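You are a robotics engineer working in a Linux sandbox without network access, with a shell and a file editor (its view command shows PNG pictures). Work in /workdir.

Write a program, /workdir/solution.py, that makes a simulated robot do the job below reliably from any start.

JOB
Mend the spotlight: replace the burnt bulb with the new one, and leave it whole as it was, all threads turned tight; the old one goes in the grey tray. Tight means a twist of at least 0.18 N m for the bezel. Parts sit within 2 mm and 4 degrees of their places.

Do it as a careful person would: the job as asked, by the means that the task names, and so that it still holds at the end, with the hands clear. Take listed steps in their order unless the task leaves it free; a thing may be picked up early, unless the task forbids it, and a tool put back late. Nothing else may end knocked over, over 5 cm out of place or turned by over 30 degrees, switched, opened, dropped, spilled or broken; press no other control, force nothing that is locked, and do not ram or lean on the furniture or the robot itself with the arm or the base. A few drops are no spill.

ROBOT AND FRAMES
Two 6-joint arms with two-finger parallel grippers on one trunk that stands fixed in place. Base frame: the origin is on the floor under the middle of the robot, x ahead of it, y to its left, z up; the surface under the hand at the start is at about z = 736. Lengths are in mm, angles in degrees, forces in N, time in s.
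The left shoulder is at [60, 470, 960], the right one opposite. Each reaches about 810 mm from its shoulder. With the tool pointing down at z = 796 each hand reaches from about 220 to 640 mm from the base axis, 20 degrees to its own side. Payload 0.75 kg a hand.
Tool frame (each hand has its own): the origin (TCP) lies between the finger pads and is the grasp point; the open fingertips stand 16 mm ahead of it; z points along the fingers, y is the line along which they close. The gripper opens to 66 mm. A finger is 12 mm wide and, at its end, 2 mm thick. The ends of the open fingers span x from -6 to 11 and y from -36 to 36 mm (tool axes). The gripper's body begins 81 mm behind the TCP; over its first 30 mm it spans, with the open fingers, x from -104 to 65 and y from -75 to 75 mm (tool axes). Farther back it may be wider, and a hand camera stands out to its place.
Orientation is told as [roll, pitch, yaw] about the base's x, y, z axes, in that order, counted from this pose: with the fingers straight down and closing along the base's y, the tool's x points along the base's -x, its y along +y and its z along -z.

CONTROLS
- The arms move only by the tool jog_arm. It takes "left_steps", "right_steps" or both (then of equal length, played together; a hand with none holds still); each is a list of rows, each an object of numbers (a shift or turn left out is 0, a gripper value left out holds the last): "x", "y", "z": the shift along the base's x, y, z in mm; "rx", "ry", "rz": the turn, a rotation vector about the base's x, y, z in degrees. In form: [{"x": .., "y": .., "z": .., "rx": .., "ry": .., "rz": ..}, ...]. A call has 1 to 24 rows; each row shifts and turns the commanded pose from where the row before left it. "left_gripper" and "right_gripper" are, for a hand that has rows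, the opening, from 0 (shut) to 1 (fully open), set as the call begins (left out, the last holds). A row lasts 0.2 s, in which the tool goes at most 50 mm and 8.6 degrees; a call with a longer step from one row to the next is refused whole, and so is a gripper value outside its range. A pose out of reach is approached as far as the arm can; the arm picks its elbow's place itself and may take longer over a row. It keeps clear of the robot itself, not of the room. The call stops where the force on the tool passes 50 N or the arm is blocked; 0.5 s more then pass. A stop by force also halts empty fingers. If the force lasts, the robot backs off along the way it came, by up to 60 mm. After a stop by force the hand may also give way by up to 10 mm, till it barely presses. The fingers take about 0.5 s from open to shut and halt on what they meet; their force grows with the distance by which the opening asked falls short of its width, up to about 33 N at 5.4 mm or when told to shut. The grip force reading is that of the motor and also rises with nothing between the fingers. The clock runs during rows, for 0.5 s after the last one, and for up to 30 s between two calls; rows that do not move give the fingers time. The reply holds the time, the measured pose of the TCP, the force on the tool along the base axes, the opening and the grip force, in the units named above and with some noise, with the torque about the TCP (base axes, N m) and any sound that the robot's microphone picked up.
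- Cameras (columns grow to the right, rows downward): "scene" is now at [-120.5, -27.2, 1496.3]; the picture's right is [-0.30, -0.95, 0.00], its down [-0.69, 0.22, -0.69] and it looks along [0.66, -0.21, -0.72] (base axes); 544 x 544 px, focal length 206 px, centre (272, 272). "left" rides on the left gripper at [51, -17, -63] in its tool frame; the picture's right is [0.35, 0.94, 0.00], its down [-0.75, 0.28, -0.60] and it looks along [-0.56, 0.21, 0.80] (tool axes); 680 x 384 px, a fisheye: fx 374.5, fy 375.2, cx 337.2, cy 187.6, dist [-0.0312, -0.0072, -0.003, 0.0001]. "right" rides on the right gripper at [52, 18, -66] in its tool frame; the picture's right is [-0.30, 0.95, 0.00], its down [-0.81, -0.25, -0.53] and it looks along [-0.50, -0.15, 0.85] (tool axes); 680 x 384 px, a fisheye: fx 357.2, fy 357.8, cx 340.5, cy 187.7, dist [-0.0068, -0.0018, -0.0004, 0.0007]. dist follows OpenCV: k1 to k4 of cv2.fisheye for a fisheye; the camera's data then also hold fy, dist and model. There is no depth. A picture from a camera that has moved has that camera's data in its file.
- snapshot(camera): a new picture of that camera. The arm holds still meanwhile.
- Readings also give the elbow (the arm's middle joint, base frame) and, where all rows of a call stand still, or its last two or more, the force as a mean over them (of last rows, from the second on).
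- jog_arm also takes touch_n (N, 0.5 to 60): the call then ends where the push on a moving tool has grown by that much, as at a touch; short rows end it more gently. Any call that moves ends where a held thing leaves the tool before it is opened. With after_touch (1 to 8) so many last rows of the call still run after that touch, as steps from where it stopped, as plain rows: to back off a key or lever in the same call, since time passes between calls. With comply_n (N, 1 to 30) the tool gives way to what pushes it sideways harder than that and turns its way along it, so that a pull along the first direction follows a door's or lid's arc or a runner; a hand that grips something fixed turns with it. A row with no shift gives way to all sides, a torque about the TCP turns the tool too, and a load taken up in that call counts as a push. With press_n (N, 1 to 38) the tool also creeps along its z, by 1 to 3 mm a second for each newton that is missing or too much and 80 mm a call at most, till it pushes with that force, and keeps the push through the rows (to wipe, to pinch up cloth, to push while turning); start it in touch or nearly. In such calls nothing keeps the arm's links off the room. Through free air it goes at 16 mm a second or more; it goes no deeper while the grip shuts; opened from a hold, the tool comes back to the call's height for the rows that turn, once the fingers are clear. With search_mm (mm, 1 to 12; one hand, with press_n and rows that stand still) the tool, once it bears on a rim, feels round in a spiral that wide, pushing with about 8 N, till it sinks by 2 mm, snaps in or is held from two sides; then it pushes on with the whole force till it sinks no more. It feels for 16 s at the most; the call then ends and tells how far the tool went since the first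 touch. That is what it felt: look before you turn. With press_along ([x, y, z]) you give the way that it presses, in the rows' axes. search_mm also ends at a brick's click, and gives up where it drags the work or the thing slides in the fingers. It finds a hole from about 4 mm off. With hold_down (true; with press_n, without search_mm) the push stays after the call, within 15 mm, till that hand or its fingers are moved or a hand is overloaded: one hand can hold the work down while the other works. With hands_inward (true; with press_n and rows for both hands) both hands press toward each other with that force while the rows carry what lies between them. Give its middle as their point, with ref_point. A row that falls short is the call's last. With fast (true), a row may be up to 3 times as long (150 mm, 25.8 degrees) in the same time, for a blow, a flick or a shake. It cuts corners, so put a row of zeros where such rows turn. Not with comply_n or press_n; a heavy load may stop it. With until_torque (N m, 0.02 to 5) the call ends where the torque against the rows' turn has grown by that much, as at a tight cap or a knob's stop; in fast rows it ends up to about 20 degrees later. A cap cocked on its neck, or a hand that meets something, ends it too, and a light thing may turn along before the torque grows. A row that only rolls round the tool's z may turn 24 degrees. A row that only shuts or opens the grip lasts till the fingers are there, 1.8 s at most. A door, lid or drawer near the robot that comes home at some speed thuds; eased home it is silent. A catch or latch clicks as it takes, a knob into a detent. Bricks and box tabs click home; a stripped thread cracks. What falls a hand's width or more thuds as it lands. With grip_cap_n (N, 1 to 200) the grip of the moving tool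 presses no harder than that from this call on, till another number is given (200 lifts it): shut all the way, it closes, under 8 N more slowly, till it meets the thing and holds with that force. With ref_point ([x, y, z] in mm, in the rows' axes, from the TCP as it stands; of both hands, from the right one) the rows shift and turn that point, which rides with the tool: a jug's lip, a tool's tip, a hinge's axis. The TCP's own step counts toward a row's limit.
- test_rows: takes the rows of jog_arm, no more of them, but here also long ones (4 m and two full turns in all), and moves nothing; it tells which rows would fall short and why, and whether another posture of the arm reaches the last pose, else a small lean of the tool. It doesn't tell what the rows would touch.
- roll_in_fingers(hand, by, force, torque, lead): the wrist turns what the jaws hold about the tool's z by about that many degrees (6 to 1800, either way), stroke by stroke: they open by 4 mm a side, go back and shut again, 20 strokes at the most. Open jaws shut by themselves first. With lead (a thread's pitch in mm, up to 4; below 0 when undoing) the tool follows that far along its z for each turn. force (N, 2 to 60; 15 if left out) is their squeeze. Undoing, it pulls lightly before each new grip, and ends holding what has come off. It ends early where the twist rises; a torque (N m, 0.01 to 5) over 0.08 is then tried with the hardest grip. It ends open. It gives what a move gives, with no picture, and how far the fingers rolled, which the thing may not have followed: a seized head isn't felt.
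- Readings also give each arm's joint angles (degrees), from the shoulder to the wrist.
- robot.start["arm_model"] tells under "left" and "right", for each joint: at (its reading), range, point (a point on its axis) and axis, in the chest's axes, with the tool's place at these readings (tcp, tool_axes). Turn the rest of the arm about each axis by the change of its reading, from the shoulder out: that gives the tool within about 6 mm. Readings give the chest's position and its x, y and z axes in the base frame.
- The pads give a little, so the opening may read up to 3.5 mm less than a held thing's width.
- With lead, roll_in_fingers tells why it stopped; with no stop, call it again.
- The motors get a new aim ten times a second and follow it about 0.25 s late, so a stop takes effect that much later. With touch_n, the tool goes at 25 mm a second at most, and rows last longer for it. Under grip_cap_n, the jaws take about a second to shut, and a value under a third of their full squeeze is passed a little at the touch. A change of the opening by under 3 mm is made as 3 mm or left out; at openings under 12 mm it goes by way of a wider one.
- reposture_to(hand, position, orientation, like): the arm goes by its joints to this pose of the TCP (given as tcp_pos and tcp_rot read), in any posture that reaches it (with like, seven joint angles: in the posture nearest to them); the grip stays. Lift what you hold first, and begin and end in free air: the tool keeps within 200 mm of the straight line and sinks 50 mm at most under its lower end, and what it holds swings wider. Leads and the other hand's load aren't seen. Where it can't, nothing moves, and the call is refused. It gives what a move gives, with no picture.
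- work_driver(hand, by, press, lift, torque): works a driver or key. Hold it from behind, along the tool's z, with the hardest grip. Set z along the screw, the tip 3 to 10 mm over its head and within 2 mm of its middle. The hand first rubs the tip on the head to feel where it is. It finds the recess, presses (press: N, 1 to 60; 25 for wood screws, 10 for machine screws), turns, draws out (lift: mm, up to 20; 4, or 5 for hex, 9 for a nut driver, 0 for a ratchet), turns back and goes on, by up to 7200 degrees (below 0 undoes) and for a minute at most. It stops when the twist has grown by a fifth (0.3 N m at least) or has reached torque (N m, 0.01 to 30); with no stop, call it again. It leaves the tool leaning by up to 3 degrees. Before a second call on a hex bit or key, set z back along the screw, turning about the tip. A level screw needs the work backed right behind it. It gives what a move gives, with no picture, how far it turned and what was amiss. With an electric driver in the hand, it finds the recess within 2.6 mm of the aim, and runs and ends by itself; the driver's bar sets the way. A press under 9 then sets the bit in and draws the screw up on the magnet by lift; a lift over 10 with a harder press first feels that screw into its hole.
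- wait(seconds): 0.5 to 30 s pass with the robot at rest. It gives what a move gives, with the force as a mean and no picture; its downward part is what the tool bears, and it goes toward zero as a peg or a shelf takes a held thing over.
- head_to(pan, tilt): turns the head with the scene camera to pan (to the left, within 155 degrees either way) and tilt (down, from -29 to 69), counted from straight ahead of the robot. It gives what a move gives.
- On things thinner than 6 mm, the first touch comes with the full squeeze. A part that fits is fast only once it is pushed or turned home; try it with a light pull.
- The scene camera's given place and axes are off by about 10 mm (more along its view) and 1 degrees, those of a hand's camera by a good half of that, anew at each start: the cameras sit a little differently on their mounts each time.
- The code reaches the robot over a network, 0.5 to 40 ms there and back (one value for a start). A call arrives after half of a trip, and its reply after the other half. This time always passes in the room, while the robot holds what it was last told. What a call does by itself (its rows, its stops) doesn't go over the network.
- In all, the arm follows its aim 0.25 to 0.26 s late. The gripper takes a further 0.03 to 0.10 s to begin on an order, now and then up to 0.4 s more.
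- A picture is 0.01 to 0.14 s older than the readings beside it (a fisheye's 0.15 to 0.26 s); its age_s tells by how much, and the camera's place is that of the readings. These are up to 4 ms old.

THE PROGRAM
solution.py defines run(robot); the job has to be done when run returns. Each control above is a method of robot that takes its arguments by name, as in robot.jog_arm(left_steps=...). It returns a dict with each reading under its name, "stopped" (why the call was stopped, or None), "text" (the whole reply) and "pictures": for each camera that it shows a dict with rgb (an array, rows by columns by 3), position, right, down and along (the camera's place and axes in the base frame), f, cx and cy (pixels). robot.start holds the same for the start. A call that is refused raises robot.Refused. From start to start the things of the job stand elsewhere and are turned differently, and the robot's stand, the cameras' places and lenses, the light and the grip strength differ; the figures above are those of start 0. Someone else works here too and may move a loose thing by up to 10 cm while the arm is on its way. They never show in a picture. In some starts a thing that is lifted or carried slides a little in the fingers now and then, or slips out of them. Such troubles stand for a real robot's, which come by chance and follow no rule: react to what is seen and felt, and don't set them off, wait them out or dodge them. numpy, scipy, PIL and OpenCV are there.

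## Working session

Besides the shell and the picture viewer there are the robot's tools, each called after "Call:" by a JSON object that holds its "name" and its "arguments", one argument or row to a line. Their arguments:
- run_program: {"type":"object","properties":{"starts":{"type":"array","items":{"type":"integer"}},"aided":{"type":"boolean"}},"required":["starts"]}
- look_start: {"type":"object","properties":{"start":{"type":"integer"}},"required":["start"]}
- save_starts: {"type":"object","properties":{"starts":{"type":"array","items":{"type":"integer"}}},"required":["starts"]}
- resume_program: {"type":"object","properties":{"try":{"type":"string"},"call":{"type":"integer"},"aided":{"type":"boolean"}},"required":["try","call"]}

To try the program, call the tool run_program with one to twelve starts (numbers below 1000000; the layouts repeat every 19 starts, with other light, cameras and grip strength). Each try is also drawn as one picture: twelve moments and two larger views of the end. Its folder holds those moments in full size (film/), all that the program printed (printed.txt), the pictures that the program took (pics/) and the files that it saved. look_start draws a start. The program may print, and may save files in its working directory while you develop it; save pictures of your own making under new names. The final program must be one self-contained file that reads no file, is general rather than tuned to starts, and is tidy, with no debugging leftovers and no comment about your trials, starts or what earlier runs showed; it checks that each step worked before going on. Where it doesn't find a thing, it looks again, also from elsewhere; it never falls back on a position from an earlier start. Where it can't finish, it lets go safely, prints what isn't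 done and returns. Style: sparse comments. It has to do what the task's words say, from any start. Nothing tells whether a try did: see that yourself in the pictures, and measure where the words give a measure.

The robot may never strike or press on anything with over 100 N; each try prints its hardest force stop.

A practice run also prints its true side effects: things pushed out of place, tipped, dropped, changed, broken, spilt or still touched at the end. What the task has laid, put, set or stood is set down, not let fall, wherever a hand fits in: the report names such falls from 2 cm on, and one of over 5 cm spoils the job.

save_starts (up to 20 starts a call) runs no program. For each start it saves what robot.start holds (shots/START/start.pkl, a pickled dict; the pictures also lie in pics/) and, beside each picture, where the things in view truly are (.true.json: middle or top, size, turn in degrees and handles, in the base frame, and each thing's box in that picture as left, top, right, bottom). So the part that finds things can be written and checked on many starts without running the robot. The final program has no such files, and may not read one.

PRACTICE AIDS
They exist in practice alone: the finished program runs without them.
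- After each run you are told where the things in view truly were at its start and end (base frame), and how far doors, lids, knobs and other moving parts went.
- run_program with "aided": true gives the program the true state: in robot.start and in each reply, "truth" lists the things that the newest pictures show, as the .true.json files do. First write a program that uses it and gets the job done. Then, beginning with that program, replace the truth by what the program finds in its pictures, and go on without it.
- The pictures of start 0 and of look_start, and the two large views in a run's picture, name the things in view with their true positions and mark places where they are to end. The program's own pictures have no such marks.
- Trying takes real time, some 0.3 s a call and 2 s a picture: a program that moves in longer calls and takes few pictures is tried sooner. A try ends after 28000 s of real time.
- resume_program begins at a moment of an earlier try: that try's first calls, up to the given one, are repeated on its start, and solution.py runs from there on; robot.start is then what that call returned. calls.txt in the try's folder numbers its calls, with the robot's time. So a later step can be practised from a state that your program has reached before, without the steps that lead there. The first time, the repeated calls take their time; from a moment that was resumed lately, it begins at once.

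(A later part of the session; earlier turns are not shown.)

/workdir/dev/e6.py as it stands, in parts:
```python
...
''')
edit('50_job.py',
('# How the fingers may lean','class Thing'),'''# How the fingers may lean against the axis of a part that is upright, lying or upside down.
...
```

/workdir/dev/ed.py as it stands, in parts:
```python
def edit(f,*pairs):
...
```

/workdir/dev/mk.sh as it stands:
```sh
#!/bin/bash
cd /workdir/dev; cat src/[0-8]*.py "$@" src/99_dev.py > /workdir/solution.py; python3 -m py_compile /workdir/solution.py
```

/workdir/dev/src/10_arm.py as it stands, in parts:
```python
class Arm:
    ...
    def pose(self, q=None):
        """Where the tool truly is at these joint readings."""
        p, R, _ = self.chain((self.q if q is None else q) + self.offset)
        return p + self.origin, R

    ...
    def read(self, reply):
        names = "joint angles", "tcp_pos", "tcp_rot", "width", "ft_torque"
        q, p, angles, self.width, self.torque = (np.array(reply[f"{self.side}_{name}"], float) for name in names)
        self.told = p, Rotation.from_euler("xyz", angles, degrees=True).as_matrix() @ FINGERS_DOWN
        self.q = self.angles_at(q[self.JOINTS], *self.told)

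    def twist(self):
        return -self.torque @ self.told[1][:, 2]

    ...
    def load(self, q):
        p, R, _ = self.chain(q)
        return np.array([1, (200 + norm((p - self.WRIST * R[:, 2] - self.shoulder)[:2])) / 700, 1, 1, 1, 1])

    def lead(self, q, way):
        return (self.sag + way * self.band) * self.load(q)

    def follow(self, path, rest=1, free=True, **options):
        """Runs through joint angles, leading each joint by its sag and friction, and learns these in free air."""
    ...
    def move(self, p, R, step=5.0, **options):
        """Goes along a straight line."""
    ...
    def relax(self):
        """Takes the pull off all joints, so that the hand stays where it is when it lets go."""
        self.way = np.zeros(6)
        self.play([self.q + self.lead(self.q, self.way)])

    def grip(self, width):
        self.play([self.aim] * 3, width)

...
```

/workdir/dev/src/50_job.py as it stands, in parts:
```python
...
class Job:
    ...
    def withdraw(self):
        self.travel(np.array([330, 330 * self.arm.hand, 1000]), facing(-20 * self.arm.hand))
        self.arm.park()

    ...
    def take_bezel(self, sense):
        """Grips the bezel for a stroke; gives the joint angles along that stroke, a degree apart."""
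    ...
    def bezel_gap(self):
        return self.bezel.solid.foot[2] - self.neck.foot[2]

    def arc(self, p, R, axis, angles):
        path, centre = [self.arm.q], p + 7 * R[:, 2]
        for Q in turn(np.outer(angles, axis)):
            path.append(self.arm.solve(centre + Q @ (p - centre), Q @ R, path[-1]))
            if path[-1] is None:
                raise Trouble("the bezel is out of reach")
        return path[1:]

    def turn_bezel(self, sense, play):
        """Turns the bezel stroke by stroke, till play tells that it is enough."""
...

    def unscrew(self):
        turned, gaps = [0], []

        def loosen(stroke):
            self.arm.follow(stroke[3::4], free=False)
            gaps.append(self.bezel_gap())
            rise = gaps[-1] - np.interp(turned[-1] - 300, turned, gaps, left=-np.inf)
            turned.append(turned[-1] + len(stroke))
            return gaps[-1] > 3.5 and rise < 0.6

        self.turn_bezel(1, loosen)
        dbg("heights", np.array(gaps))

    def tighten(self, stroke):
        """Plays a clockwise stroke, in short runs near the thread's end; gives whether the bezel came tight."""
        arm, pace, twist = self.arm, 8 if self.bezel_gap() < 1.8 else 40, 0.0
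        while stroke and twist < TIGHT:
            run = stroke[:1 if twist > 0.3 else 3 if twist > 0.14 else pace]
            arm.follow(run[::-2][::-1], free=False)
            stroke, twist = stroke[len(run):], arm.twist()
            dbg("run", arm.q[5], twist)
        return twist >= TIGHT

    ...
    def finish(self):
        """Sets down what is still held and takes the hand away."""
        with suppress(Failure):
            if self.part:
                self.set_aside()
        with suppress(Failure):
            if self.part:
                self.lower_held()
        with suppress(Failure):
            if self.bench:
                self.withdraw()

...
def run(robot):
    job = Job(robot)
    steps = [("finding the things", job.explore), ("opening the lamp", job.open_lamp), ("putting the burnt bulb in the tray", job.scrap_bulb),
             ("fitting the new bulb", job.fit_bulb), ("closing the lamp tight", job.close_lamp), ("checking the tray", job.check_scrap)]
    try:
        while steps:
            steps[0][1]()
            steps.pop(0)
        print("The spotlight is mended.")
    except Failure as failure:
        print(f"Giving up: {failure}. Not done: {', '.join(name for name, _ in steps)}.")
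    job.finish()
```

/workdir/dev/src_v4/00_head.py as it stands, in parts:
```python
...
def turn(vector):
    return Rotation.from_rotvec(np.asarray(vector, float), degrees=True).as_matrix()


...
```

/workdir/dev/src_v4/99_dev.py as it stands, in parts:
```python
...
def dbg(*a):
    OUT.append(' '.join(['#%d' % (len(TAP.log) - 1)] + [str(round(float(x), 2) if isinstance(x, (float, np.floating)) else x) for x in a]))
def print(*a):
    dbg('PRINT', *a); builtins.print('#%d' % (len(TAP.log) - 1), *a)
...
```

```bash
cd /workdir/dev && python3 - <<'E'
from ed import edit
edit('50_job.py',('    def unscrew(self):','    def tighten(self, stroke):'),'''    def loosen(self, stroke):
        """Plays an anticlockwise stroke, in short runs near the thread's end; gives whether it ran into that end."""
        arm, pace = self.arm, 16 if self.bezel_gap() > 2.5 else len(stroke)
        for first in range(0, len(stroke), pace):
            arm.follow(stroke[first:first + pace][::-4][::-1], free=False)
            if pace < len(stroke) and arm.twist() < -0.3:
                dbg("BOUND", arm.twist())
                # The thread's end binds while the bezel is pressed down.
                p, R = arm.pose()
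                arm.relax()
                for onward in (-4, 5):
                    arm.move(p + 2 * UP, turn(onward * UP) @ R, free=False)
                return True
        return False

    def unscrew(self):
        turned, gaps = [0], []

        def is_off(stroke):
            ended = self.loosen(stroke)
            gaps.append(self.bezel_gap())
            rise = gaps[-1] - np.interp(turned[-1] - 300, turned, gaps, left=-np.inf)
            turned.append(turned[-1] + len(stroke))
            return ended or gaps[-1] > 3.5 and rise < 0.6

        self.turn_bezel(1, is_off)
        dbg("heights", np.array(gaps))

''')
E
cat ed.py; grep -n "def tighten" -B4 -A3 src/50_job.py
cat > x_jam.py <<'E'


def run(robot):
    import pickle
    log = pickle.load(open('/workdir/runs/033_start302/log.pkl', 'rb')); S = pickle.load(open('/workdir/runs/033_start302/state.pkl', 'rb'))
    now = robot.start; robot.start = pickle.load(open('/workdir/dev/s302.pkl', 'rb'))
    job = Job(robot); arm = job.arm = job.arms[0]; arm.offset, arm.mount, arm.origin = S['arms']['left']; arm.read(now)
    arm.aim = arm.q + arm.lead(arm.q, 0)
    job.bezel_gap = lambda: 5
    f = arm.play
    def play(*a, **k):
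        f(*a, **k); s = robot.snapshot(camera='left')
        print(arm.pose()[0], arm.q[5].round(1), arm.width, arm.twist().round(2), [(t['centre'], t['tilt'], t['yaw']) for t in s['truth'] if t['name'] in ('bezel', 'lamp body')])
    arm.play = play
    p, R = arm.pose()
    print(job.loosen(job.arc(p - 3 * UP, R, -R[:, 2], np.arange(1, 171))))
    arm.relax(); arm.grip(OPEN); arm.move(p, R); arm.relax(); arm.grip(0); arm.move(p + 12 * UP, R, 3)
E
python3 - <<'E'
import pickle,numpy as np
s=pickle.load(open('/workdir/runs/033_start302/log.pkl','rb'))[0][2]
for p in s['pictures'].values(): p['rgb']=np.zeros((384,680,3),np.uint8)
pickle.dump(s,open('/workdir/dev/s302.pkl','wb'))
E
./mk.sh x_jam.py
```

```text
def edit(f,*pairs):
    s=open('/workdir/dev/src/'+f).read()
    for a,b in zip(pairs[::2],pairs[1::2]):
        if isinstance(a,tuple):
            i=s.index(a[0]); j=s.index(a[1],i) if a[1] else len(s); s=s[:i]+b+s[j:]
        else:
            assert s.count(a)==1,(s.count(a),a); s=s.replace(a,b)
    open('/workdir/dev/src/'+f,'w').write(s)
628-
629-        self.turn_bezel(1, is_off)
630-        dbg("heights", np.array(gaps))
631-
632:    def tighten(self, stroke):
633-        """Plays a clockwise stroke, in short runs near the thread's end; gives whether the bezel came tight."""
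634-        arm, pace, twist = self.arm, 8 if self.bezel_gap() < 1.8 else 40, 0.0
635-        while stroke and twist < TIGHT:
```

Call:
{"name": "resume_program", "arguments": {
  "try": "032_start302",
  "call": 166,
  "aided": true
}}

```text
start 302: the program ran to its end; ended at 331 s after 20 calls; force stops 0; side effects: sl bezel is still touched; picture: runs/038_start302/film.png
truly, at the start (base frame, mm): new bulb middle [358.0, 57.0, 742.0], turned 113.0 degrees; reflector middle [438.0, 110.0, 798.0], turned -87.0 degrees; lens middle [438.0, 110.0, 815.0], turned -87.0 degrees; bezel middle [438.0, 110.0, 796.0], turned -87.0 degrees; grey tray top [486.0, 7.0, 735.0], turned -78.0 degrees; terminal block middle [380.0, -162.0, 749.0], turned -100.0 degrees; white plug middle [378.0, 380.0, 738.0], turned -87.0 degrees; yellow plug middle [417.0, 389.0, 738.0], turned -87.0 degrees; red plug middle [338.0, 366.0, 738.0], turned -87.0 degrees; blue plug middle [458.0, 379.0, 738.0], turned -87.0 degrees; black plug middle [298.0, 369.0, 738.0], turned -87.0 degrees; terminal block middle [284.0, -207.0, 749.0], turned -82.0 degrees; scrap tray middle [486.0, 7.0, 744.0], turned -78.0 degrees; terminal block middle [430.0, -217.0, 749.0], turned -68.0 degrees; lamp body middle [438.0, 110.0, 757.0], turned -87.0 degrees; terminal block middle [369.0, -251.0, 749.0], turned -136.0 degrees
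truly, at the end (base frame, mm): new bulb middle [358.0, 57.0, 742.0], turned 113.0 degrees; reflector middle [439.0, 110.0, 797.0], turned -90.0 degrees; lens middle [440.0, 109.0, 815.0], turned -89.0 degrees; bezel middle [439.0, 110.0, 812.0], turned -160.0 degrees; grey tray top [486.0, 7.0, 735.0], turned -78.0 degrees; lamp body middle [438.0, 110.0, 757.0], turned -87.0 degrees; scrap tray middle [486.0, 7.0, 744.0], turned -78.0 degrees; lamp leaflet middle [638.0, 147.0, 857.0], turned -87.0 degrees; blue plug middle [458.0, 379.0, 738.0], turned -87.0 degrees; terminal block middle [380.0, -162.0, 749.0], turned -100.0 degrees; red plug middle [338.0, 366.0, 738.0], turned -87.0 degrees; white plug middle [378.0, 380.0, 738.0], turned -87.0 degrees; terminal block middle [298.0, -372.0, 749.0], turned -77.0 degrees; yellow plug middle [417.0, 389.0, 738.0], turned -87.0 degrees; terminal block middle [318.0, -295.0, 749.0], turned -87.0 degrees; terminal block middle [375.0, -314.0, 749.0], turned -55.0 degrees
#2 [432.9 103.8 825. ] -70.1 49.4 -0.35 [([438.0, 110.0, 800.0], 0, -159.0), ([438.0, 110.0, 757.0], 0, -86.0)]
#4 [432.7 103.9 825.1] -70.1 49.4 0.0 [([438.0, 110.0, 800.0], 0, -159.0), ([438.0, 110.0, 757.0], 0, -86.0)]
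#6 [432.6 104.2 826.3] -73.8 49.4 0.01 [([438.0, 110.0, 801.0], 0, -163.0), ([438.0, 110.0, 758.0], 0, -88.0)]
#8 [432.8 105.5 826.7] -65.9 48.8 -0.3 [([438.0, 109.0, 802.0], 0, -159.0), ([438.0, 110.0, 758.0], 0, -86.0)]
#8 True
#10 [432.9 105.4 827.2] -66.0 48.8 0.03 [([438.0, 110.0, 802.0], 1, -159.0), ([438.0, 110.0, 759.0], 1, -86.0)]
#12 [433.  105.5 828.2] -65.9 65.8 0.0 [([438.0, 110.0, 800.0], 0, -159.0), ([438.0, 110.0, 757.0], 0, -87.0)]
#14 [431.7  99.2 825.7] -85.3 65.8 0.05 [([438.0, 110.0, 800.0], 0, -159.0), ([438.0, 110.0, 757.0], 0, -87.0)]
#16 [432.2  99.3 825.5] -85.3 65.8 -0.06 [([438.0, 110.0, 800.0], 0, -159.0), ([438.0, 110.0, 757.0], 0, -87.0)]
#18 [432.1  99.5 825.6] -85.4 49.4 0.0 [([439.0, 109.0, 801.0], 1, -160.0), ([439.0, 109.0, 757.0], 1, -87.0)]
#20 [431.2  99.8 835.6] -85.2 49.4 0.01 [([439.0, 110.0, 811.0], 1, -160.0), ([438.0, 110.0, 759.0], 1, -87.0)]
cpu 0 real 21 []
```

```bash
cd /workdir/dev && python3 - <<'E'
s=open('x_jam.py').read()
s=s[:s.index('    print(job.loosen')]+'''    stroke = job.arc(p - 3 * UP, R, -R[:, 2], np.arange(-40, 131))
    arm.follow(stroke[43:56:4], free=False)
    arm.relax()
    arm.follow(stroke[52::-4], free=False)
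    for a in range(0, 128, 16):
        arm.follow(stroke[a + 3:a + 16:4], free=False)
        if arm.twist() < -0.3: break
'''
open('x_jam2.py','w').write(s)
E
./mk.sh x_jam2.py
```

```text
(no output)
```

Call:
{"name": "resume_program", "arguments": {
  "try": "032_start302",
  "call": 166,
  "aided": true
}}

```text
start 302: the program ran to its end; ended at 337 s after 22 calls; force stops 0; side effects: sl bezel is still touched; picture: runs/039_start302/film.png
truly, at the start (base frame, mm): new bulb middle [358.0, 57.0, 742.0], turned 113.0 degrees; reflector middle [438.0, 110.0, 798.0], turned -87.0 degrees; lens middle [438.0, 110.0, 815.0], turned -87.0 degrees; bezel middle [438.0, 110.0, 796.0], turned -87.0 degrees; grey tray top [486.0, 7.0, 735.0], turned -78.0 degrees; terminal block middle [380.0, -162.0, 749.0], turned -100.0 degrees; white plug middle [378.0, 380.0, 738.0], turned -87.0 degrees; yellow plug middle [417.0, 389.0, 738.0], turned -87.0 degrees; red plug middle [338.0, 366.0, 738.0], turned -87.0 degrees; blue plug middle [458.0, 379.0, 738.0], turned -87.0 degrees; black plug middle [298.0, 369.0, 738.0], turned -87.0 degrees; terminal block middle [284.0, -207.0, 749.0], turned -82.0 degrees; scrap tray middle [486.0, 7.0, 744.0], turned -78.0 degrees; terminal block middle [430.0, -217.0, 749.0], turned -68.0 degrees; lamp body middle [438.0, 110.0, 757.0], turned -87.0 degrees; terminal block middle [369.0, -251.0, 749.0], turned -136.0 degrees
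truly, at the end (base frame, mm): new bulb middle [358.0, 57.0, 742.0], turned 113.0 degrees; reflector middle [440.0, 109.0, 798.0], turned -89.0 degrees; lens middle [439.0, 109.0, 815.0], turned -88.0 degrees; bezel middle [439.0, 109.0, 800.0], turned -84.0 degrees; grey tray top [486.0, 7.0, 735.0], turned -78.0 degrees; lamp body middle [439.0, 109.0, 757.0], turned -87.0 degrees; scrap tray middle [486.0, 7.0, 744.0], turned -78.0 degrees; lamp leaflet middle [638.0, 147.0, 857.0], turned -87.0 degrees; blue plug middle [458.0, 379.0, 738.0], turned -87.0 degrees; red plug middle [338.0, 366.0, 738.0], turned -87.0 degrees; white plug middle [378.0, 380.0, 738.0], turned -87.0 degrees; terminal block middle [380.0, -162.0, 749.0], turned -100.0 degrees; yellow plug middle [417.0, 389.0, 738.0], turned -87.0 degrees; terminal block middle [298.0, -372.0, 749.0], turned -77.0 degrees; black plug middle [298.0, 369.0, 738.0], turned -87.0 degrees; terminal block middle [318.0, -295.0, 749.0], turned -87.0 degrees
#2 [432.5 102.7 825.1] -72.3 49.6 -0.59 [([438.0, 110.0, 800.0], 0, -159.0), ([438.0, 110.0, 757.0], 0, -86.0)]
#4 [432.3 102.7 825.2] -72.3 49.6 -0.03 [([438.0, 110.0, 800.0], 0, -159.0), ([438.0, 110.0, 757.0], 0, -86.0)]
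#6 [433.6 101.3 825.2] -125.4 49.6 0.03 [([438.0, 110.0, 800.0], 0, 149.0), ([438.0, 109.0, 757.0], 0, -87.0)]
#8 [433.8 101.4 824.8] -110.3 49.6 -0.0 [([438.0, 109.0, 800.0], 0, 164.0), ([438.0, 109.0, 757.0], 0, -87.0)]
#10 [433.1 101.7 825.2] -94.6 49.6 -0.11 [([438.0, 109.0, 800.0], 0, 180.0), ([438.0, 109.0, 757.0], 0, -87.0)]
#12 [433.  102.4 825.1] -78.4 49.6 -0.09 [([438.0, 109.0, 800.0], 0, -164.0), ([438.0, 109.0, 757.0], 0, -87.0)]
#14 [432.8 102.2 825.1] -62.0 49.6 -0.01 [([439.0, 109.0, 800.0], 0, -148.0), ([438.0, 109.0, 757.0], 0, -87.0)]
#16 [432.2 102.2 825. ] -45.8 49.6 -0.02 [([439.0, 109.0, 800.0], 1, -132.0), ([439.0, 109.0, 757.0], 0, -87.0)]
#18 [431.7 102.3 825.2] -29.9 49.6 0.02 [([439.0, 109.0, 800.0], 1, -116.0), ([439.0, 109.0, 757.0], 0, -87.0)]
#20 [430.9 102.1 825.1] -13.6 49.6 0.02 [([439.0, 109.0, 800.0], 1, -100.0), ([439.0, 109.0, 757.0], 0, -87.0)]
#22 [430.3 101.7 825.2] 2.4 49.6 -0.03 [([439.0, 109.0, 800.0], 1, -84.0), ([439.0, 109.0, 757.0], 0, -87.0)]
cpu 0 real 34 []
```

```bash
cd /workdir/dev && python3 - <<'E'
from ed import edit
edit('50_job.py',('    def loosen(self, stroke):','    def tighten(self, stroke):'),'''    def loosen(self, stroke):
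        """Plays an anticlockwise stroke; gives whether it ran through. Where the thread's end binds, turns back for a new run."""
        arm, pace = self.arm, 16 if self.bezel_gap() > 2.5 else len(stroke)
        for first in range(0, len(stroke), pace):
            arm.follow(stroke[first:first + pace][::-4][::-1], free=False)
            dbg("undo", arm.q[5], arm.twist())
            if pace < len(stroke) and arm.twist() < -0.3:
                arm.relax()
                arm.grip(OPEN)
                arm.follow(self.take_bezel(-1)[3:52:4], free=False)
                return False
        return True

    def unscrew(self):
        turned, gaps = [0], []

        def stops_rising(stroke):
            if not self.loosen(stroke):
                return False
            gaps.append(self.bezel_gap())
            rise = gaps[-1] - np.interp(turned[-1] - 300, turned, gaps, left=-np.inf)
            turned.append(turned[-1] + len(stroke))
            return gaps[-1] > 3.5 and rise < 0.6

        self.turn_bezel(1, stops_rising)
        dbg("heights", np.array(gaps))

''',
'''        with suppress(Failure):
            if self.bench:
                self.withdraw()
''','''        with suppress(Failure):
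            if self.bench:
                self.arm.grip(OPEN)
                self.withdraw()
''',
'''    except Failure as failure:
        print(f"Giving up''','''    except Exception as failure:
        print(f"Giving up''')
E
cat > x_bind.py <<'E'


import random
RND2 = random.SystemRandom()
BIND = dict(n=RND2.randint(1, 25))
_twist = Arm.twist
def _tw(self):
    BIND['n'] -= 1
    if BIND['n'] == 0: print('EMULATED bind'); return -0.5
    return _twist(self)
Arm.twist = _tw
E
./mk.sh x_fall.py x_bind.py
```

```text
(no output)
```

Call:
{"name": "run_program", "arguments": {
  "starts": [136,137,138,139,140,141,142,143,144,149],
  "aided": true
}}

```text
start 136: the program ran to its end; ended at 1202 s after 675 calls; force stops 0; side effects: sl led old was dropped, not set down; picture: runs/040_start136/film.png
truly, at the start (base frame, mm): new bulb middle [410.0, 137.0, 758.0], turned 175.0 degrees; reflector middle [472.0, -68.0, 818.0], turned -83.0 degrees; lens middle [472.0, -68.0, 836.0], turned -83.0 degrees; bezel middle [472.0, -68.0, 815.0], turned -83.0 degrees; grey tray top [432.0, -193.0, 749.0], turned -94.0 degrees; red plug middle [355.0, 181.0, 753.0], turned -83.0 degrees; black plug middle [314.0, 181.0, 753.0], turned -83.0 degrees; white plug middle [393.0, 197.0, 753.0], turned -83.0 degrees; yellow plug middle [432.0, 209.0, 753.0], turned -83.0 degrees; lamp body middle [472.0, -68.0, 773.0], turned -83.0 degrees; blue plug middle [473.0, 202.0, 753.0], turned -83.0 degrees; scrap tray middle [432.0, -193.0, 757.0], turned -94.0 degrees; terminal block middle [465.0, -335.0, 762.0], turned -117.0 degrees; lamp leaflet middle [657.0, -26.0, 873.0], turned -82.0 degrees; terminal block middle [403.0, -403.0, 762.0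], turned -59.0 degrees; terminal block middle [348.0, -433.0, 762.0], turned -110.0 degrees
truly, at the end (base frame, mm): new bulb middle [410.0, 137.0, 758.0], turned 175.0 degrees; reflector middle [365.0, -81.0, 761.0], turned -74.0 degrees; lens middle [366.0, -81.0, 780.0], turned -74.0 degrees; bezel middle [358.0, 25.0, 777.0], turned 178.0 degrees; burnt bulb middle [217.0, 37.0, 58.0], turned -98.0 degrees; grey tray top [432.0, -193.0, 749.0], turned -94.0 degrees; terminal block middle [348.0, -433.0, 762.0], turned -110.0 degrees; terminal block middle [403.0, -403.0, 762.0], turned -59.0 degrees; terminal block middle [380.0, -480.0, 762.0], turned -83.0 degrees; terminal block middle [465.0, -335.0, 762.0], turned -117.0 degrees; terminal block middle [473.0, -416.0, 762.0], turned -65.0 degrees; terminal block middle [478.0, -472.0, 762.0], turned -88.0 degrees; terminal block middle [359.0, -567.0, 762.0], turned -55.0 degrees; black plug middle [314.0, 181.0, 753.0], turned -83.0 degrees; white plug middle [393.0, 197.0, 753.0], turned -83.0 degrees; red plug middle [355.0, 181.0, 753.0], turned -83.0 degrees
#133 EMULATED bind
#407 EMULATED topple burnt bulb 39
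#410 Trying again: the held thing left the tool
#670 Giving up: the burnt bulb was not found. Not done: putting the burnt bulb in the tray, fitting the new bulb, closing the lamp tight, checking the tray.
cpu 237 real 1434 []

start 137: the program ran to its end; ended at 1340 s after 844 calls; force stops 0; side effects: none; picture: runs/040_start137/film.png
truly, at the start (base frame, mm): new bulb middle [318.0, -128.0, 757.0], turned -94.0 degrees; reflector middle [460.0, -106.0, 816.0], turned -101.0 degrees; lens middle [460.0, -106.0, 834.0], turned -101.0 degrees; bezel middle [460.0, -106.0, 815.0], turned 127.0 degrees; grey tray top [339.0, -221.0, 748.0], turned -107.0 degrees; black plug middle [385.0, 179.0, 752.0], turned -101.0 degrees; red plug middle [424.0, 167.0, 752.0], turned -101.0 degrees; lamp body middle [460.0, -106.0, 772.0], turned -101.0 degrees; white plug middle [465.0, 171.0, 752.0], turned -101.0 degrees; yellow plug middle [506.0, 171.0, 752.0], turned -101.0 degrees; terminal block middle [388.0, -442.0, 764.0], turned -88.0 degrees; terminal block middle [282.0, -375.0, 764.0], turned -102.0 degrees; terminal block middle [315.0, -430.0, 764.0], turned -73.0 degrees; blue plug middle [543.0, 151.0, 752.0], turned -101.0 degrees; terminal block middle [430.0, -487.0, 764.0], turned -104.0 degrees; terminal block middle [232.0, -401.0, 764.0], turned -138.0 degrees
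truly, at the end (base frame, mm): reflector middle [460.0, -105.0, 816.0], turned -101.0 degrees; lens middle [460.0, -105.0, 834.0], turned -100.0 degrees; bezel middle [460.0, -105.0, 814.0], turned 27.0 degrees; burnt bulb middle [341.0, -218.0, 761.0], turned -116.0 degrees; grey tray top [339.0, -221.0, 748.0], turned -107.0 degrees; terminal block middle [282.0, -375.0, 764.0], turned -102.0 degrees; terminal block middle [315.0, -430.0, 764.0], turned -73.0 degrees; terminal block middle [232.0, -401.0, 764.0], turned -138.0 degrees; terminal block middle [388.0, -442.0, 764.0], turned -88.0 degrees; terminal block middle [212.0, -467.0, 764.0], turned -70.0 degrees; terminal block middle [300.0, -508.0, 764.0], turned -79.0 degrees; scrap tray middle [339.0, -221.0, 757.0], turned -107.0 degrees; terminal block middle [430.0, -487.0, 764.0], turned -104.0 degrees; terminal block middle [220.0, -538.0, 764.0], turned -116.0 degrees; terminal block middle [328.0, -553.0, 764.0], turned -100.0 degrees; terminal block middle [453.0, -544.0, 764.0], turned -101.0 degrees
#119 EMULATED bind
#379 EMULATED topple new bulb 3
#382 Trying again: the held thing left the tool
#840 The spotlight is mended.
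cpu 154 real 1419 ['#831 END bezel level [-0.2  0.2  0.2]']

start 138: the program ran to its end; ended at 1576 s after 953 calls; force stops 0; side effects: none; picture: runs/040_start138/film.png
truly, at the start (base frame, mm): new bulb middle [443.0, -165.0, 747.0], turned 81.0 degrees; reflector middle [478.0, -82.0, 803.0], turned -98.0 degrees; lens middle [478.0, -82.0, 820.0], turned -98.0 degrees; bezel middle [478.0, -82.0, 801.0], turned -98.0 degrees; grey tray top [363.0, -167.0, 740.0], turned -94.0 degrees; lamp body middle [478.0, -82.0, 762.0], turned -98.0 degrees; black plug middle [391.0, 199.0, 743.0], turned -98.0 degrees; red plug middle [430.0, 189.0, 743.0], turned -98.0 degrees; white plug middle [471.0, 195.0, 743.0], turned -98.0 degrees; scrap tray middle [363.0, -167.0, 748.0], turned -94.0 degrees; yellow plug middle [512.0, 196.0, 743.0], turned -98.0 degrees; blue plug middle [550.0, 178.0, 743.0], turned -98.0 degrees; terminal block middle [307.0, -356.0, 754.0], turned -110.0 degrees; lamp leaflet middle [656.0, -83.0, 860.0], turned -95.0 degrees; terminal block middle [393.0, -362.0, 754.0], turned -86.0 degrees; terminal block middle [251.0, -382.0, 754.0], turned -91.0 degrees
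truly, at the end (base frame, mm): new bulb middle [478.0, -82.0, 785.0], turned 31.0 degrees; reflector middle [478.0, -82.0, 803.0], turned -100.0 degrees; lens middle [479.0, -83.0, 820.0], turned -98.0 degrees; bezel middle [478.0, -82.0, 801.0], turned -47.0 degrees; burnt bulb middle [369.0, -161.0, 751.0], turned 79.0 degrees; grey tray top [363.0, -167.0, 740.0], turned -94.0 degrees; terminal block middle [307.0, -356.0, 754.0], turned -110.0 degrees; terminal block middle [251.0, -382.0, 754.0], turned -91.0 degrees; terminal block middle [266.0, -437.0, 754.0], turned -72.0 degrees; terminal block middle [393.0, -362.0, 754.0], turned -86.0 degrees; terminal block middle [383.0, -427.0, 754.0], turned -95.0 degrees; terminal block middle [360.0, -467.0, 754.0], turned -98.0 degrees; terminal block middle [225.0, -486.0, 754.0], turned -111.0 degrees; terminal block middle [358.0, -528.0, 754.0], turned -110.0 degrees; terminal block middle [440.0, -475.0, 754.0], turned -147.0 degrees; terminal block middle [484.0, -465.0, 754.0], turned -142.0 degrees
#154 EMULATED bind
#413 EMULATED topple burnt bulb 3
#416 Trying again: the held thing left the tool
#949 The spotlight is mended.
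cpu 176 real 1813 ['#940 END bezel level [-0.8 -0.   0.1]']

start 139: the program ran to its end; ended at 1586 s after 955 calls; force stops 0; side effects: none; picture: runs/040_start139/film.png
truly, at the start (base frame, mm): new bulb middle [394.0, 145.0, 754.0], turned -43.0 degrees; reflector middle [447.0, 14.0, 816.0], turned -79.0 degrees; lens middle [447.0, 14.0, 835.0], turned -79.0 degrees; bezel middle [447.0, 14.0, 815.0], turned 150.0 degrees; grey tray top [415.0, -114.0, 745.0], turned -92.0 degrees; red plug middle [313.0, 254.0, 749.0], turned -79.0 degrees; black plug middle [273.0, 252.0, 749.0], turned -79.0 degrees; white plug middle [350.0, 274.0, 749.0], turned -79.0 degrees; lamp body middle [447.0, 14.0, 770.0], turned -79.0 degrees; yellow plug middle [388.0, 288.0, 749.0], turned -79.0 degrees; scrap tray middle [415.0, -114.0, 754.0], turned -92.0 degrees; blue plug middle [429.0, 284.0, 749.0], turned -79.0 degrees; lamp leaflet middle [643.0, 64.0, 874.0], turned -80.0 degrees; terminal block middle [366.0, -311.0, 759.0], turned -79.0 degrees; terminal block middle [360.0, -355.0, 759.0], turned -73.0 degrees; terminal block middle [504.0, -289.0, 759.0], turned -48.0 degrees
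truly, at the end (base frame, mm): reflector middle [447.0, 14.0, 816.0], turned -82.0 degrees; lens middle [447.0, 14.0, 835.0], turned -81.0 degrees; bezel middle [447.0, 14.0, 813.0], turned -99.0 degrees; burnt bulb middle [416.0, -111.0, 758.0], turned -85.0 degrees; grey tray top [415.0, -114.0, 745.0], turned -92.0 degrees; terminal block middle [360.0, -355.0, 759.0], turned -73.0 degrees; terminal block middle [384.0, -403.0, 759.0], turned -79.0 degrees; terminal block middle [366.0, -311.0, 759.0], turned -79.0 degrees; terminal block middle [391.0, -469.0, 759.0], turned -76.0 degrees; white plug middle [350.0, 274.0, 749.0], turned -79.0 degrees; red plug middle [313.0, 254.0, 749.0], turned -79.0 degrees; black plug middle [273.0, 252.0, 749.0], turned -79.0 degrees; yellow plug middle [388.0, 288.0, 749.0], turned -79.0 degrees; terminal block middle [444.0, -390.0, 759.0], turned -88.0 degrees; blue plug middle [429.0, 284.0, 749.0], turned -79.0 degrees; terminal block middle [459.0, -459.0, 759.0], turned -37.0 degrees
#152 EMULATED bind
#447 Trying again: the left arm stopped: stopped in row 9 (left hand): the held thing left the tool; the commanded pose is now the measured one
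#950 The spotlight is mended.
cpu 180 real 1742 ['#942 END bezel level [ 0.4  0.3 -0.4]']

start 140: the program ran to its end; ended at 1626 s after 984 calls; force stops 0; side effects: none; picture: runs/040_start140/film.png
truly, at the start (base frame, mm): new bulb middle [381.0, 63.0, 752.0], turned 32.0 degrees; reflector middle [487.0, 110.0, 814.0], turned -77.0 degrees; bezel middle [487.0, 110.0, 812.0], turned -77.0 degrees; grey tray top [476.0, -32.0, 744.0], turned -85.0 degrees; terminal block middle [405.0, -186.0, 757.0], turned -121.0 degrees; scrap tray middle [476.0, -32.0, 752.0], turned -85.0 degrees; terminal block middle [486.0, -163.0, 757.0], turned -97.0 degrees; red plug middle [344.0, 345.0, 747.0], turned -77.0 degrees; black plug middle [304.0, 342.0, 747.0], turned -77.0 degrees; white plug middle [381.0, 366.0, 747.0], turned -77.0 degrees; terminal block middle [443.0, -260.0, 757.0], turned -59.0 degrees; yellow plug middle [418.0, 382.0, 747.0], turned -77.0 degrees; lamp body middle [487.0, 110.0, 768.0], turned -77.0 degrees; blue plug middle [460.0, 379.0, 747.0], turned -77.0 degrees; terminal block middle [522.0, -241.0, 757.0], turned -102.0 degrees; terminal block middle [459.0, -311.0, 757.0], turned -25.0 degrees
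truly, at the end (base frame, mm): reflector middle [487.0, 110.0, 814.0], turned -77.0 degrees; lens middle [488.0, 109.0, 834.0], turned -77.0 degrees; bezel middle [487.0, 110.0, 812.0], turned 14.0 degrees; burnt bulb middle [478.0, -34.0, 757.0], turned -57.0 degrees; grey tray top [478.0, -32.0, 744.0], turned -85.0 degrees; black plug middle [304.0, 342.0, 747.0], turned -77.0 degrees; red plug middle [344.0, 345.0, 747.0], turned -77.0 degrees; terminal block middle [391.0, -374.0, 757.0], turned -41.0 degrees; white plug middle [381.0, 366.0, 747.0], turned -77.0 degrees; yellow plug middle [418.0, 382.0, 747.0], turned -77.0 degrees; terminal block middle [459.0, -311.0, 757.0], turned -25.0 degrees; blue plug middle [460.0, 379.0, 747.0], turned -77.0 degrees; terminal block middle [443.0, -260.0, 757.0], turned -59.0 degrees; terminal block middle [405.0, -186.0, 757.0], turned -121.0 degrees; terminal block middle [535.0, -293.0, 757.0], turned -74.0 degrees; terminal block middle [522.0, -241.0, 757.0], turned -102.0 degrees
#125 Trying again: the bezel still hangs on its thread
#152 EMULATED bind
#484 EMULATED topple new bulb 3
#487 Trying again: the held thing left the tool
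#979 The spotlight is mended.
cpu 176 real 1802 ['#971 END bezel level [ 0.8 -0.1 -0.2]']

start 141: the program ran to its end; ended at 1240 s after 764 calls; force stops 1, the hardest at 50 N; side effects: none; picture: runs/040_start141/film.png
truly, at the start (base frame, mm): new bulb middle [539.0, 157.0, 750.0], turned -142.0 degrees; reflector middle [471.0, 45.0, 809.0], turned -91.0 degrees; bezel middle [471.0, 45.0, 809.0], turned -66.0 degrees; grey tray top [381.0, -10.0, 742.0], turned -92.0 degrees; terminal block middle [355.0, -220.0, 755.0], turned -120.0 degrees; scrap tray middle [381.0, -10.0, 751.0], turned -92.0 degrees; black plug middle [351.0, 313.0, 745.0], turned -91.0 degrees; red plug middle [391.0, 307.0, 745.0], turned -91.0 degrees; lamp body middle [471.0, 45.0, 765.0], turned -91.0 degrees; terminal block middle [339.0, -312.0, 755.0], turned -103.0 degrees; white plug middle [431.0, 319.0, 745.0], turned -91.0 degrees; terminal block middle [464.0, -232.0, 755.0], turned -133.0 degrees; terminal block middle [269.0, -340.0, 755.0], turned -100.0 degrees; yellow plug middle [471.0, 325.0, 745.0], turned -91.0 degrees; terminal block middle [458.0, -285.0, 755.0], turned -76.0 degrees; blue plug middle [511.0, 312.0, 745.0], turned -91.0 degrees
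truly, at the end (base frame, mm): new bulb middle [320.0, 46.0, 749.0], turned 90.0 degrees; reflector middle [466.0, 190.0, 753.0], turned -81.0 degrees; lens middle [466.0, 190.0, 772.0], turned -83.0 degrees; bezel middle [376.0, 158.0, 769.0], turned 132.0 degrees; burnt bulb middle [383.0, -12.0, 754.0], turned -56.0 degrees; grey tray top [381.0, -10.0, 742.0], turned -92.0 degrees; black plug middle [351.0, 313.0, 745.0], turned -91.0 degrees; red plug middle [391.0, 307.0, 745.0], turned -91.0 degrees; white plug middle [431.0, 319.0, 745.0], turned -91.0 degrees; yellow plug middle [471.0, 325.0, 745.0], turned -91.0 degrees; blue plug middle [511.0, 312.0, 745.0], turned -91.0 degrees; lamp body middle [472.0, 44.0, 765.0], turned -91.0 degrees; scrap tray middle [381.0, -10.0, 751.0], turned -92.0 degrees
#123 EMULATED bind
#488 EMULATED topple new bulb 21
#491 Trying again: the held thing left the tool
#655 Trying again: the right hand came down on something
#673 Trying again: the right hand came down on something
#690 Trying again: the right hand came down on something
#707 Trying again: the right hand came down on something
#724 Trying again: the right hand came down on something
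#741 Trying again: the right hand came down on something
#758 Trying again: the right hand came down on something
#761 Giving up: the new bulb did not get to its place. Not done: fitting the new bulb, closing the lamp tight, checking the tray.
cpu 164 real 1326 []

start 142: the program ran to its end; ended at 1453 s after 919 calls; force stops 0; side effects: none; picture: runs/040_start142/film.png
truly, at the start (base frame, mm): new bulb middle [568.0, 10.0, 754.0], turned -129.0 degrees; reflector middle [470.0, -120.0, 810.0], turned -99.0 degrees; lens middle [470.0, -120.0, 828.0], turned -99.0 degrees; bezel middle [470.0, -120.0, 808.0], turned -99.0 degrees; grey tray top [352.0, -234.0, 747.0], turned -97.0 degrees; black plug middle [386.0, 163.0, 750.0], turned -99.0 degrees; red plug middle [425.0, 152.0, 750.0], turned -99.0 degrees; white plug middle [466.0, 157.0, 750.0], turned -99.0 degrees; yellow plug middle [507.0, 158.0, 750.0], turned -99.0 degrees; blue plug middle [545.0, 140.0, 750.0], turned -99.0 degrees; lamp body middle [470.0, -120.0, 769.0], turned -99.0 degrees; scrap tray middle [352.0, -234.0, 756.0], turned -97.0 degrees; terminal block middle [376.0, -386.0, 760.0], turned -47.0 degrees; terminal block middle [307.0, -393.0, 760.0], turned -51.0 degrees; terminal block middle [325.0, -449.0, 760.0], turned -101.0 degrees; terminal block middle [234.0, -432.0, 760.0], turned -131.0 degrees
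truly, at the end (base frame, mm): reflector middle [470.0, -119.0, 810.0], turned -103.0 degrees; lens middle [470.0, -119.0, 828.0], turned -102.0 degrees; bezel middle [470.0, -120.0, 808.0], turned -30.0 degrees; burnt bulb middle [345.0, -232.0, 759.0], turned 52.0 degrees; grey tray top [352.0, -234.0, 747.0], turned -97.0 degrees; terminal block middle [307.0, -393.0, 760.0], turned -51.0 degrees; terminal block middle [376.0, -386.0, 760.0], turned -47.0 degrees; terminal block middle [325.0, -449.0, 760.0], turned -101.0 degrees; terminal block middle [234.0, -432.0, 760.0], turned -131.0 degrees; terminal block middle [342.0, -499.0, 760.0], turned -99.0 degrees; terminal block middle [213.0, -485.0, 760.0], turned -130.0 degrees; scrap tray middle [352.0, -234.0, 756.0], turned -97.0 degrees; terminal block middle [296.0, -544.0, 760.0], turned -91.0 degrees; terminal block middle [228.0, -554.0, 760.0], turned -95.0 degrees; terminal block middle [452.0, -511.0, 760.0], turned -49.0 degrees; terminal block middle [384.0, -578.0, 760.0], turned -90.0 degrees
#135 EMULATED bind
#373 EMULATED topple burnt bulb 3
#376 Trying again: the held thing left the tool
#915 The spotlight is mended.
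cpu 158 real 1562 ['#906 END bezel level [-0.7  0.2 -0.3]']

start 143: the program ran to its end; ended at 1736 s after 1064 calls; force stops 0; side effects: none; picture: runs/040_start143/film.png
truly, at the start (base frame, mm): new bulb middle [447.0, 103.0, 751.0], turned -137.0 degrees; reflector middle [517.0, 84.0, 806.0], turned -89.0 degrees; lens middle [517.0, 84.0, 824.0], turned -89.0 degrees; bezel middle [517.0, 84.0, 804.0], turned -89.0 degrees; grey tray top [418.0, -22.0, 744.0], turned -108.0 degrees; black plug middle [385.0, 348.0, 747.0], turned -89.0 degrees; red plug middle [426.0, 343.0, 747.0], turned -89.0 degrees; terminal block middle [418.0, -187.0, 758.0], turned -75.0 degrees; terminal block middle [358.0, -255.0, 758.0], turned -101.0 degrees; scrap tray middle [418.0, -22.0, 752.0], turned -108.0 degrees; white plug middle [465.0, 356.0, 747.0], turned -89.0 degrees; yellow plug middle [505.0, 364.0, 747.0], turned -89.0 degrees; terminal block middle [486.0, -210.0, 758.0], turned -85.0 degrees; blue plug middle [545.0, 352.0, 747.0], turned -89.0 degrees; lamp body middle [517.0, 84.0, 766.0], turned -89.0 degrees; terminal block middle [448.0, -304.0, 758.0], turned -95.0 degrees
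truly, at the end (base frame, mm): reflector middle [517.0, 84.0, 806.0], turned -85.0 degrees; lens middle [518.0, 84.0, 826.0], turned 42.0 degrees; bezel middle [517.0, 84.0, 804.0], turned -107.0 degrees; burnt bulb middle [421.0, -23.0, 755.0], turned -131.0 degrees; grey tray top [418.0, -22.0, 744.0], turned -108.0 degrees; terminal block middle [385.0, -404.0, 758.0], turned -76.0 degrees; terminal block middle [390.0, -344.0, 758.0], turned -71.0 degrees; black plug middle [385.0, 348.0, 747.0], turned -89.0 degrees; terminal block middle [358.0, -255.0, 758.0], turned -101.0 degrees; red plug middle [426.0, 343.0, 747.0], turned -89.0 degrees; terminal block middle [448.0, -304.0, 758.0], turned -95.0 degrees; white plug middle [465.0, 356.0, 747.0], turned -89.0 degrees; terminal block middle [510.0, -396.0, 758.0], turned -115.0 degrees; terminal block middle [418.0, -187.0, 758.0], turned -75.0 degrees; yellow plug middle [505.0, 364.0, 747.0], turned -89.0 degrees; terminal base middle [414.0, -568.0, 790.0], turned -89.0 degrees
#133 EMULATED bind
#464 EMULATED topple new bulb 3
#467 Trying again: the held thing left the tool
#706 Trying again: the left arm stopped: stopped in row 7 (left hand): the held thing left the tool; the commanded pose is now the measured one
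#1059 The spotlight is mended.
cpu 196 real 1955 ['#1051 END bezel level [-0.6  0.4 -0. ]']

start 144: the program ran to its end; ended at 1555 s after 961 calls; force stops 0; side effects: none; picture: runs/040_start144/film.png
truly, at the start (base frame, mm): new bulb middle [488.0, 61.0, 758.0], turned 27.0 degrees; bezel middle [499.0, -94.0, 812.0], turned 101.0 degrees; grey tray top [406.0, -217.0, 750.0], turned -117.0 degrees; black plug middle [402.0, 184.0, 753.0], turned -96.0 degrees; red plug middle [441.0, 175.0, 753.0], turned -96.0 degrees; white plug middle [482.0, 183.0, 753.0], turned -96.0 degrees; yellow plug middle [523.0, 185.0, 753.0], turned -96.0 degrees; scrap tray middle [406.0, -217.0, 758.0], turned -117.0 degrees; terminal block middle [336.0, -337.0, 765.0], turned -59.0 degrees; blue plug middle [561.0, 169.0, 753.0], turned -96.0 degrees; lamp body middle [499.0, -94.0, 772.0], turned -96.0 degrees; terminal block middle [455.0, -379.0, 765.0], turned -94.0 degrees; terminal block middle [397.0, -407.0, 765.0], turned -116.0 degrees; terminal block middle [288.0, -416.0, 765.0], turned -118.0 degrees; terminal block middle [410.0, -485.0, 765.0], turned -84.0 degrees; terminal block middle [318.0, -492.0, 765.0], turned -127.0 degrees
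truly, at the end (base frame, mm): new bulb middle [499.0, -94.0, 795.0], turned -51.0 degrees; reflector middle [499.0, -93.0, 813.0], turned -95.0 degrees; lens middle [499.0, -93.0, 831.0], turned -96.0 degrees; bezel middle [499.0, -94.0, 811.0], turned -105.0 degrees; burnt bulb middle [407.0, -217.0, 762.0], turned -106.0 degrees; grey tray top [406.0, -217.0, 750.0], turned -117.0 degrees; terminal block middle [288.0, -416.0, 765.0], turned -118.0 degrees; terminal block middle [336.0, -337.0, 765.0], turned -59.0 degrees; terminal block middle [397.0, -407.0, 765.0], turned -116.0 degrees; terminal block middle [318.0, -492.0, 765.0], turned -127.0 degrees; terminal block middle [255.0, -522.0, 765.0], turned -98.0 degrees; terminal block middle [410.0, -485.0, 765.0], turned -84.0 degrees; terminal block middle [455.0, -379.0, 765.0], turned -94.0 degrees; scrap tray middle [406.0, -217.0, 758.0], turned -117.0 degrees; terminal block middle [409.0, -558.0, 765.0], turned -89.0 degrees; terminal block middle [516.0, -450.0, 765.0], turned -100.0 degrees
#133 EMULATED bind
#425 EMULATED topple new bulb 3
#428 Trying again: the held thing left the tool
#708 Trying again: the bezel is not where it was
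#957 The spotlight is mended.
cpu 176 real 1709 ['#948 END bezel level [-0.6  0.3  0.2]']

start 149: the program ran to its end; ended at 1166 s after 675 calls; force stops 0; side effects: none; picture: runs/040_start149/film.png
truly, at the start (base frame, mm): new bulb middle [381.0, 80.0, 756.0], turned -139.0 degrees; reflector middle [467.0, 129.0, 813.0], turned -80.0 degrees; bezel middle [467.0, 129.0, 811.0], turned -80.0 degrees; grey tray top [480.0, -5.0, 748.0], turned -68.0 degrees; lamp body middle [467.0, 129.0, 771.0], turned -80.0 degrees; red plug middle [336.0, 371.0, 751.0], turned -80.0 degrees; terminal block middle [380.0, -157.0, 761.0], turned -103.0 degrees; black plug middle [296.0, 369.0, 751.0], turned -80.0 degrees; white plug middle [374.0, 389.0, 751.0], turned -80.0 degrees; yellow plug middle [412.0, 403.0, 751.0], turned -80.0 degrees; blue plug middle [453.0, 398.0, 751.0], turned -80.0 degrees; terminal block middle [390.0, -241.0, 761.0], turned -80.0 degrees; terminal block middle [451.0, -205.0, 761.0], turned -90.0 degrees; scrap tray middle [480.0, -5.0, 756.0], turned -68.0 degrees; lamp leaflet middle [678.0, 191.0, 872.0], turned -76.0 degrees; terminal block middle [416.0, -284.0, 761.0], turned -90.0 degrees
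truly, at the end (base frame, mm): new bulb middle [381.0, 80.0, 756.0], turned -139.0 degrees; reflector middle [356.0, 153.0, 759.0], turned -87.0 degrees; lens middle [356.0, 153.0, 777.0], turned -87.0 degrees; bezel middle [445.0, 272.0, 774.0], turned -31.0 degrees; burnt bulb middle [363.0, 226.0, 755.0], turned 137.0 degrees; grey tray top [480.0, -5.0, 748.0], turned -68.0 degrees; black plug middle [296.0, 369.0, 751.0], turned -80.0 degrees; terminal block middle [376.0, -337.0, 761.0], turned -95.0 degrees; red plug middle [336.0, 371.0, 751.0], turned -80.0 degrees; white plug middle [374.0, 389.0, 751.0], turned -80.0 degrees; terminal block middle [436.0, -344.0, 761.0], turned -56.0 degrees; yellow plug middle [412.0, 403.0, 751.0], turned -80.0 degrees; terminal block middle [416.0, -284.0, 761.0], turned -90.0 degrees; terminal block middle [390.0, -241.0, 761.0], turned -80.0 degrees; blue plug middle [453.0, 398.0, 751.0], turned -80.0 degrees; terminal block middle [477.0, -274.0, 761.0], turned -80.0 degrees
#132 EMULATED bind
#381 EMULATED topple burnt bulb 3
#384 Trying again: the held thing left the tool
#510 Trying again: the burnt bulb is not where it was
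#532 Trying again: the burnt bulb is not where it was
#554 Trying again: the burnt bulb is not where it was
#576 Trying again: the burnt bulb is not where it was
#599 Trying again: the burnt bulb is not where it was
#622 Trying again: the burnt bulb is not where it was
#645 Trying again: the burnt bulb is not where it was
#667 Trying again: the burnt bulb is not where it was
#670 Giving up: the burnt bulb did not get to its place. Not done: putting the burnt bulb in the tray, fitting the new bulb, closing the lamp tight, checking the tray.
cpu 160 real 1282 []
```

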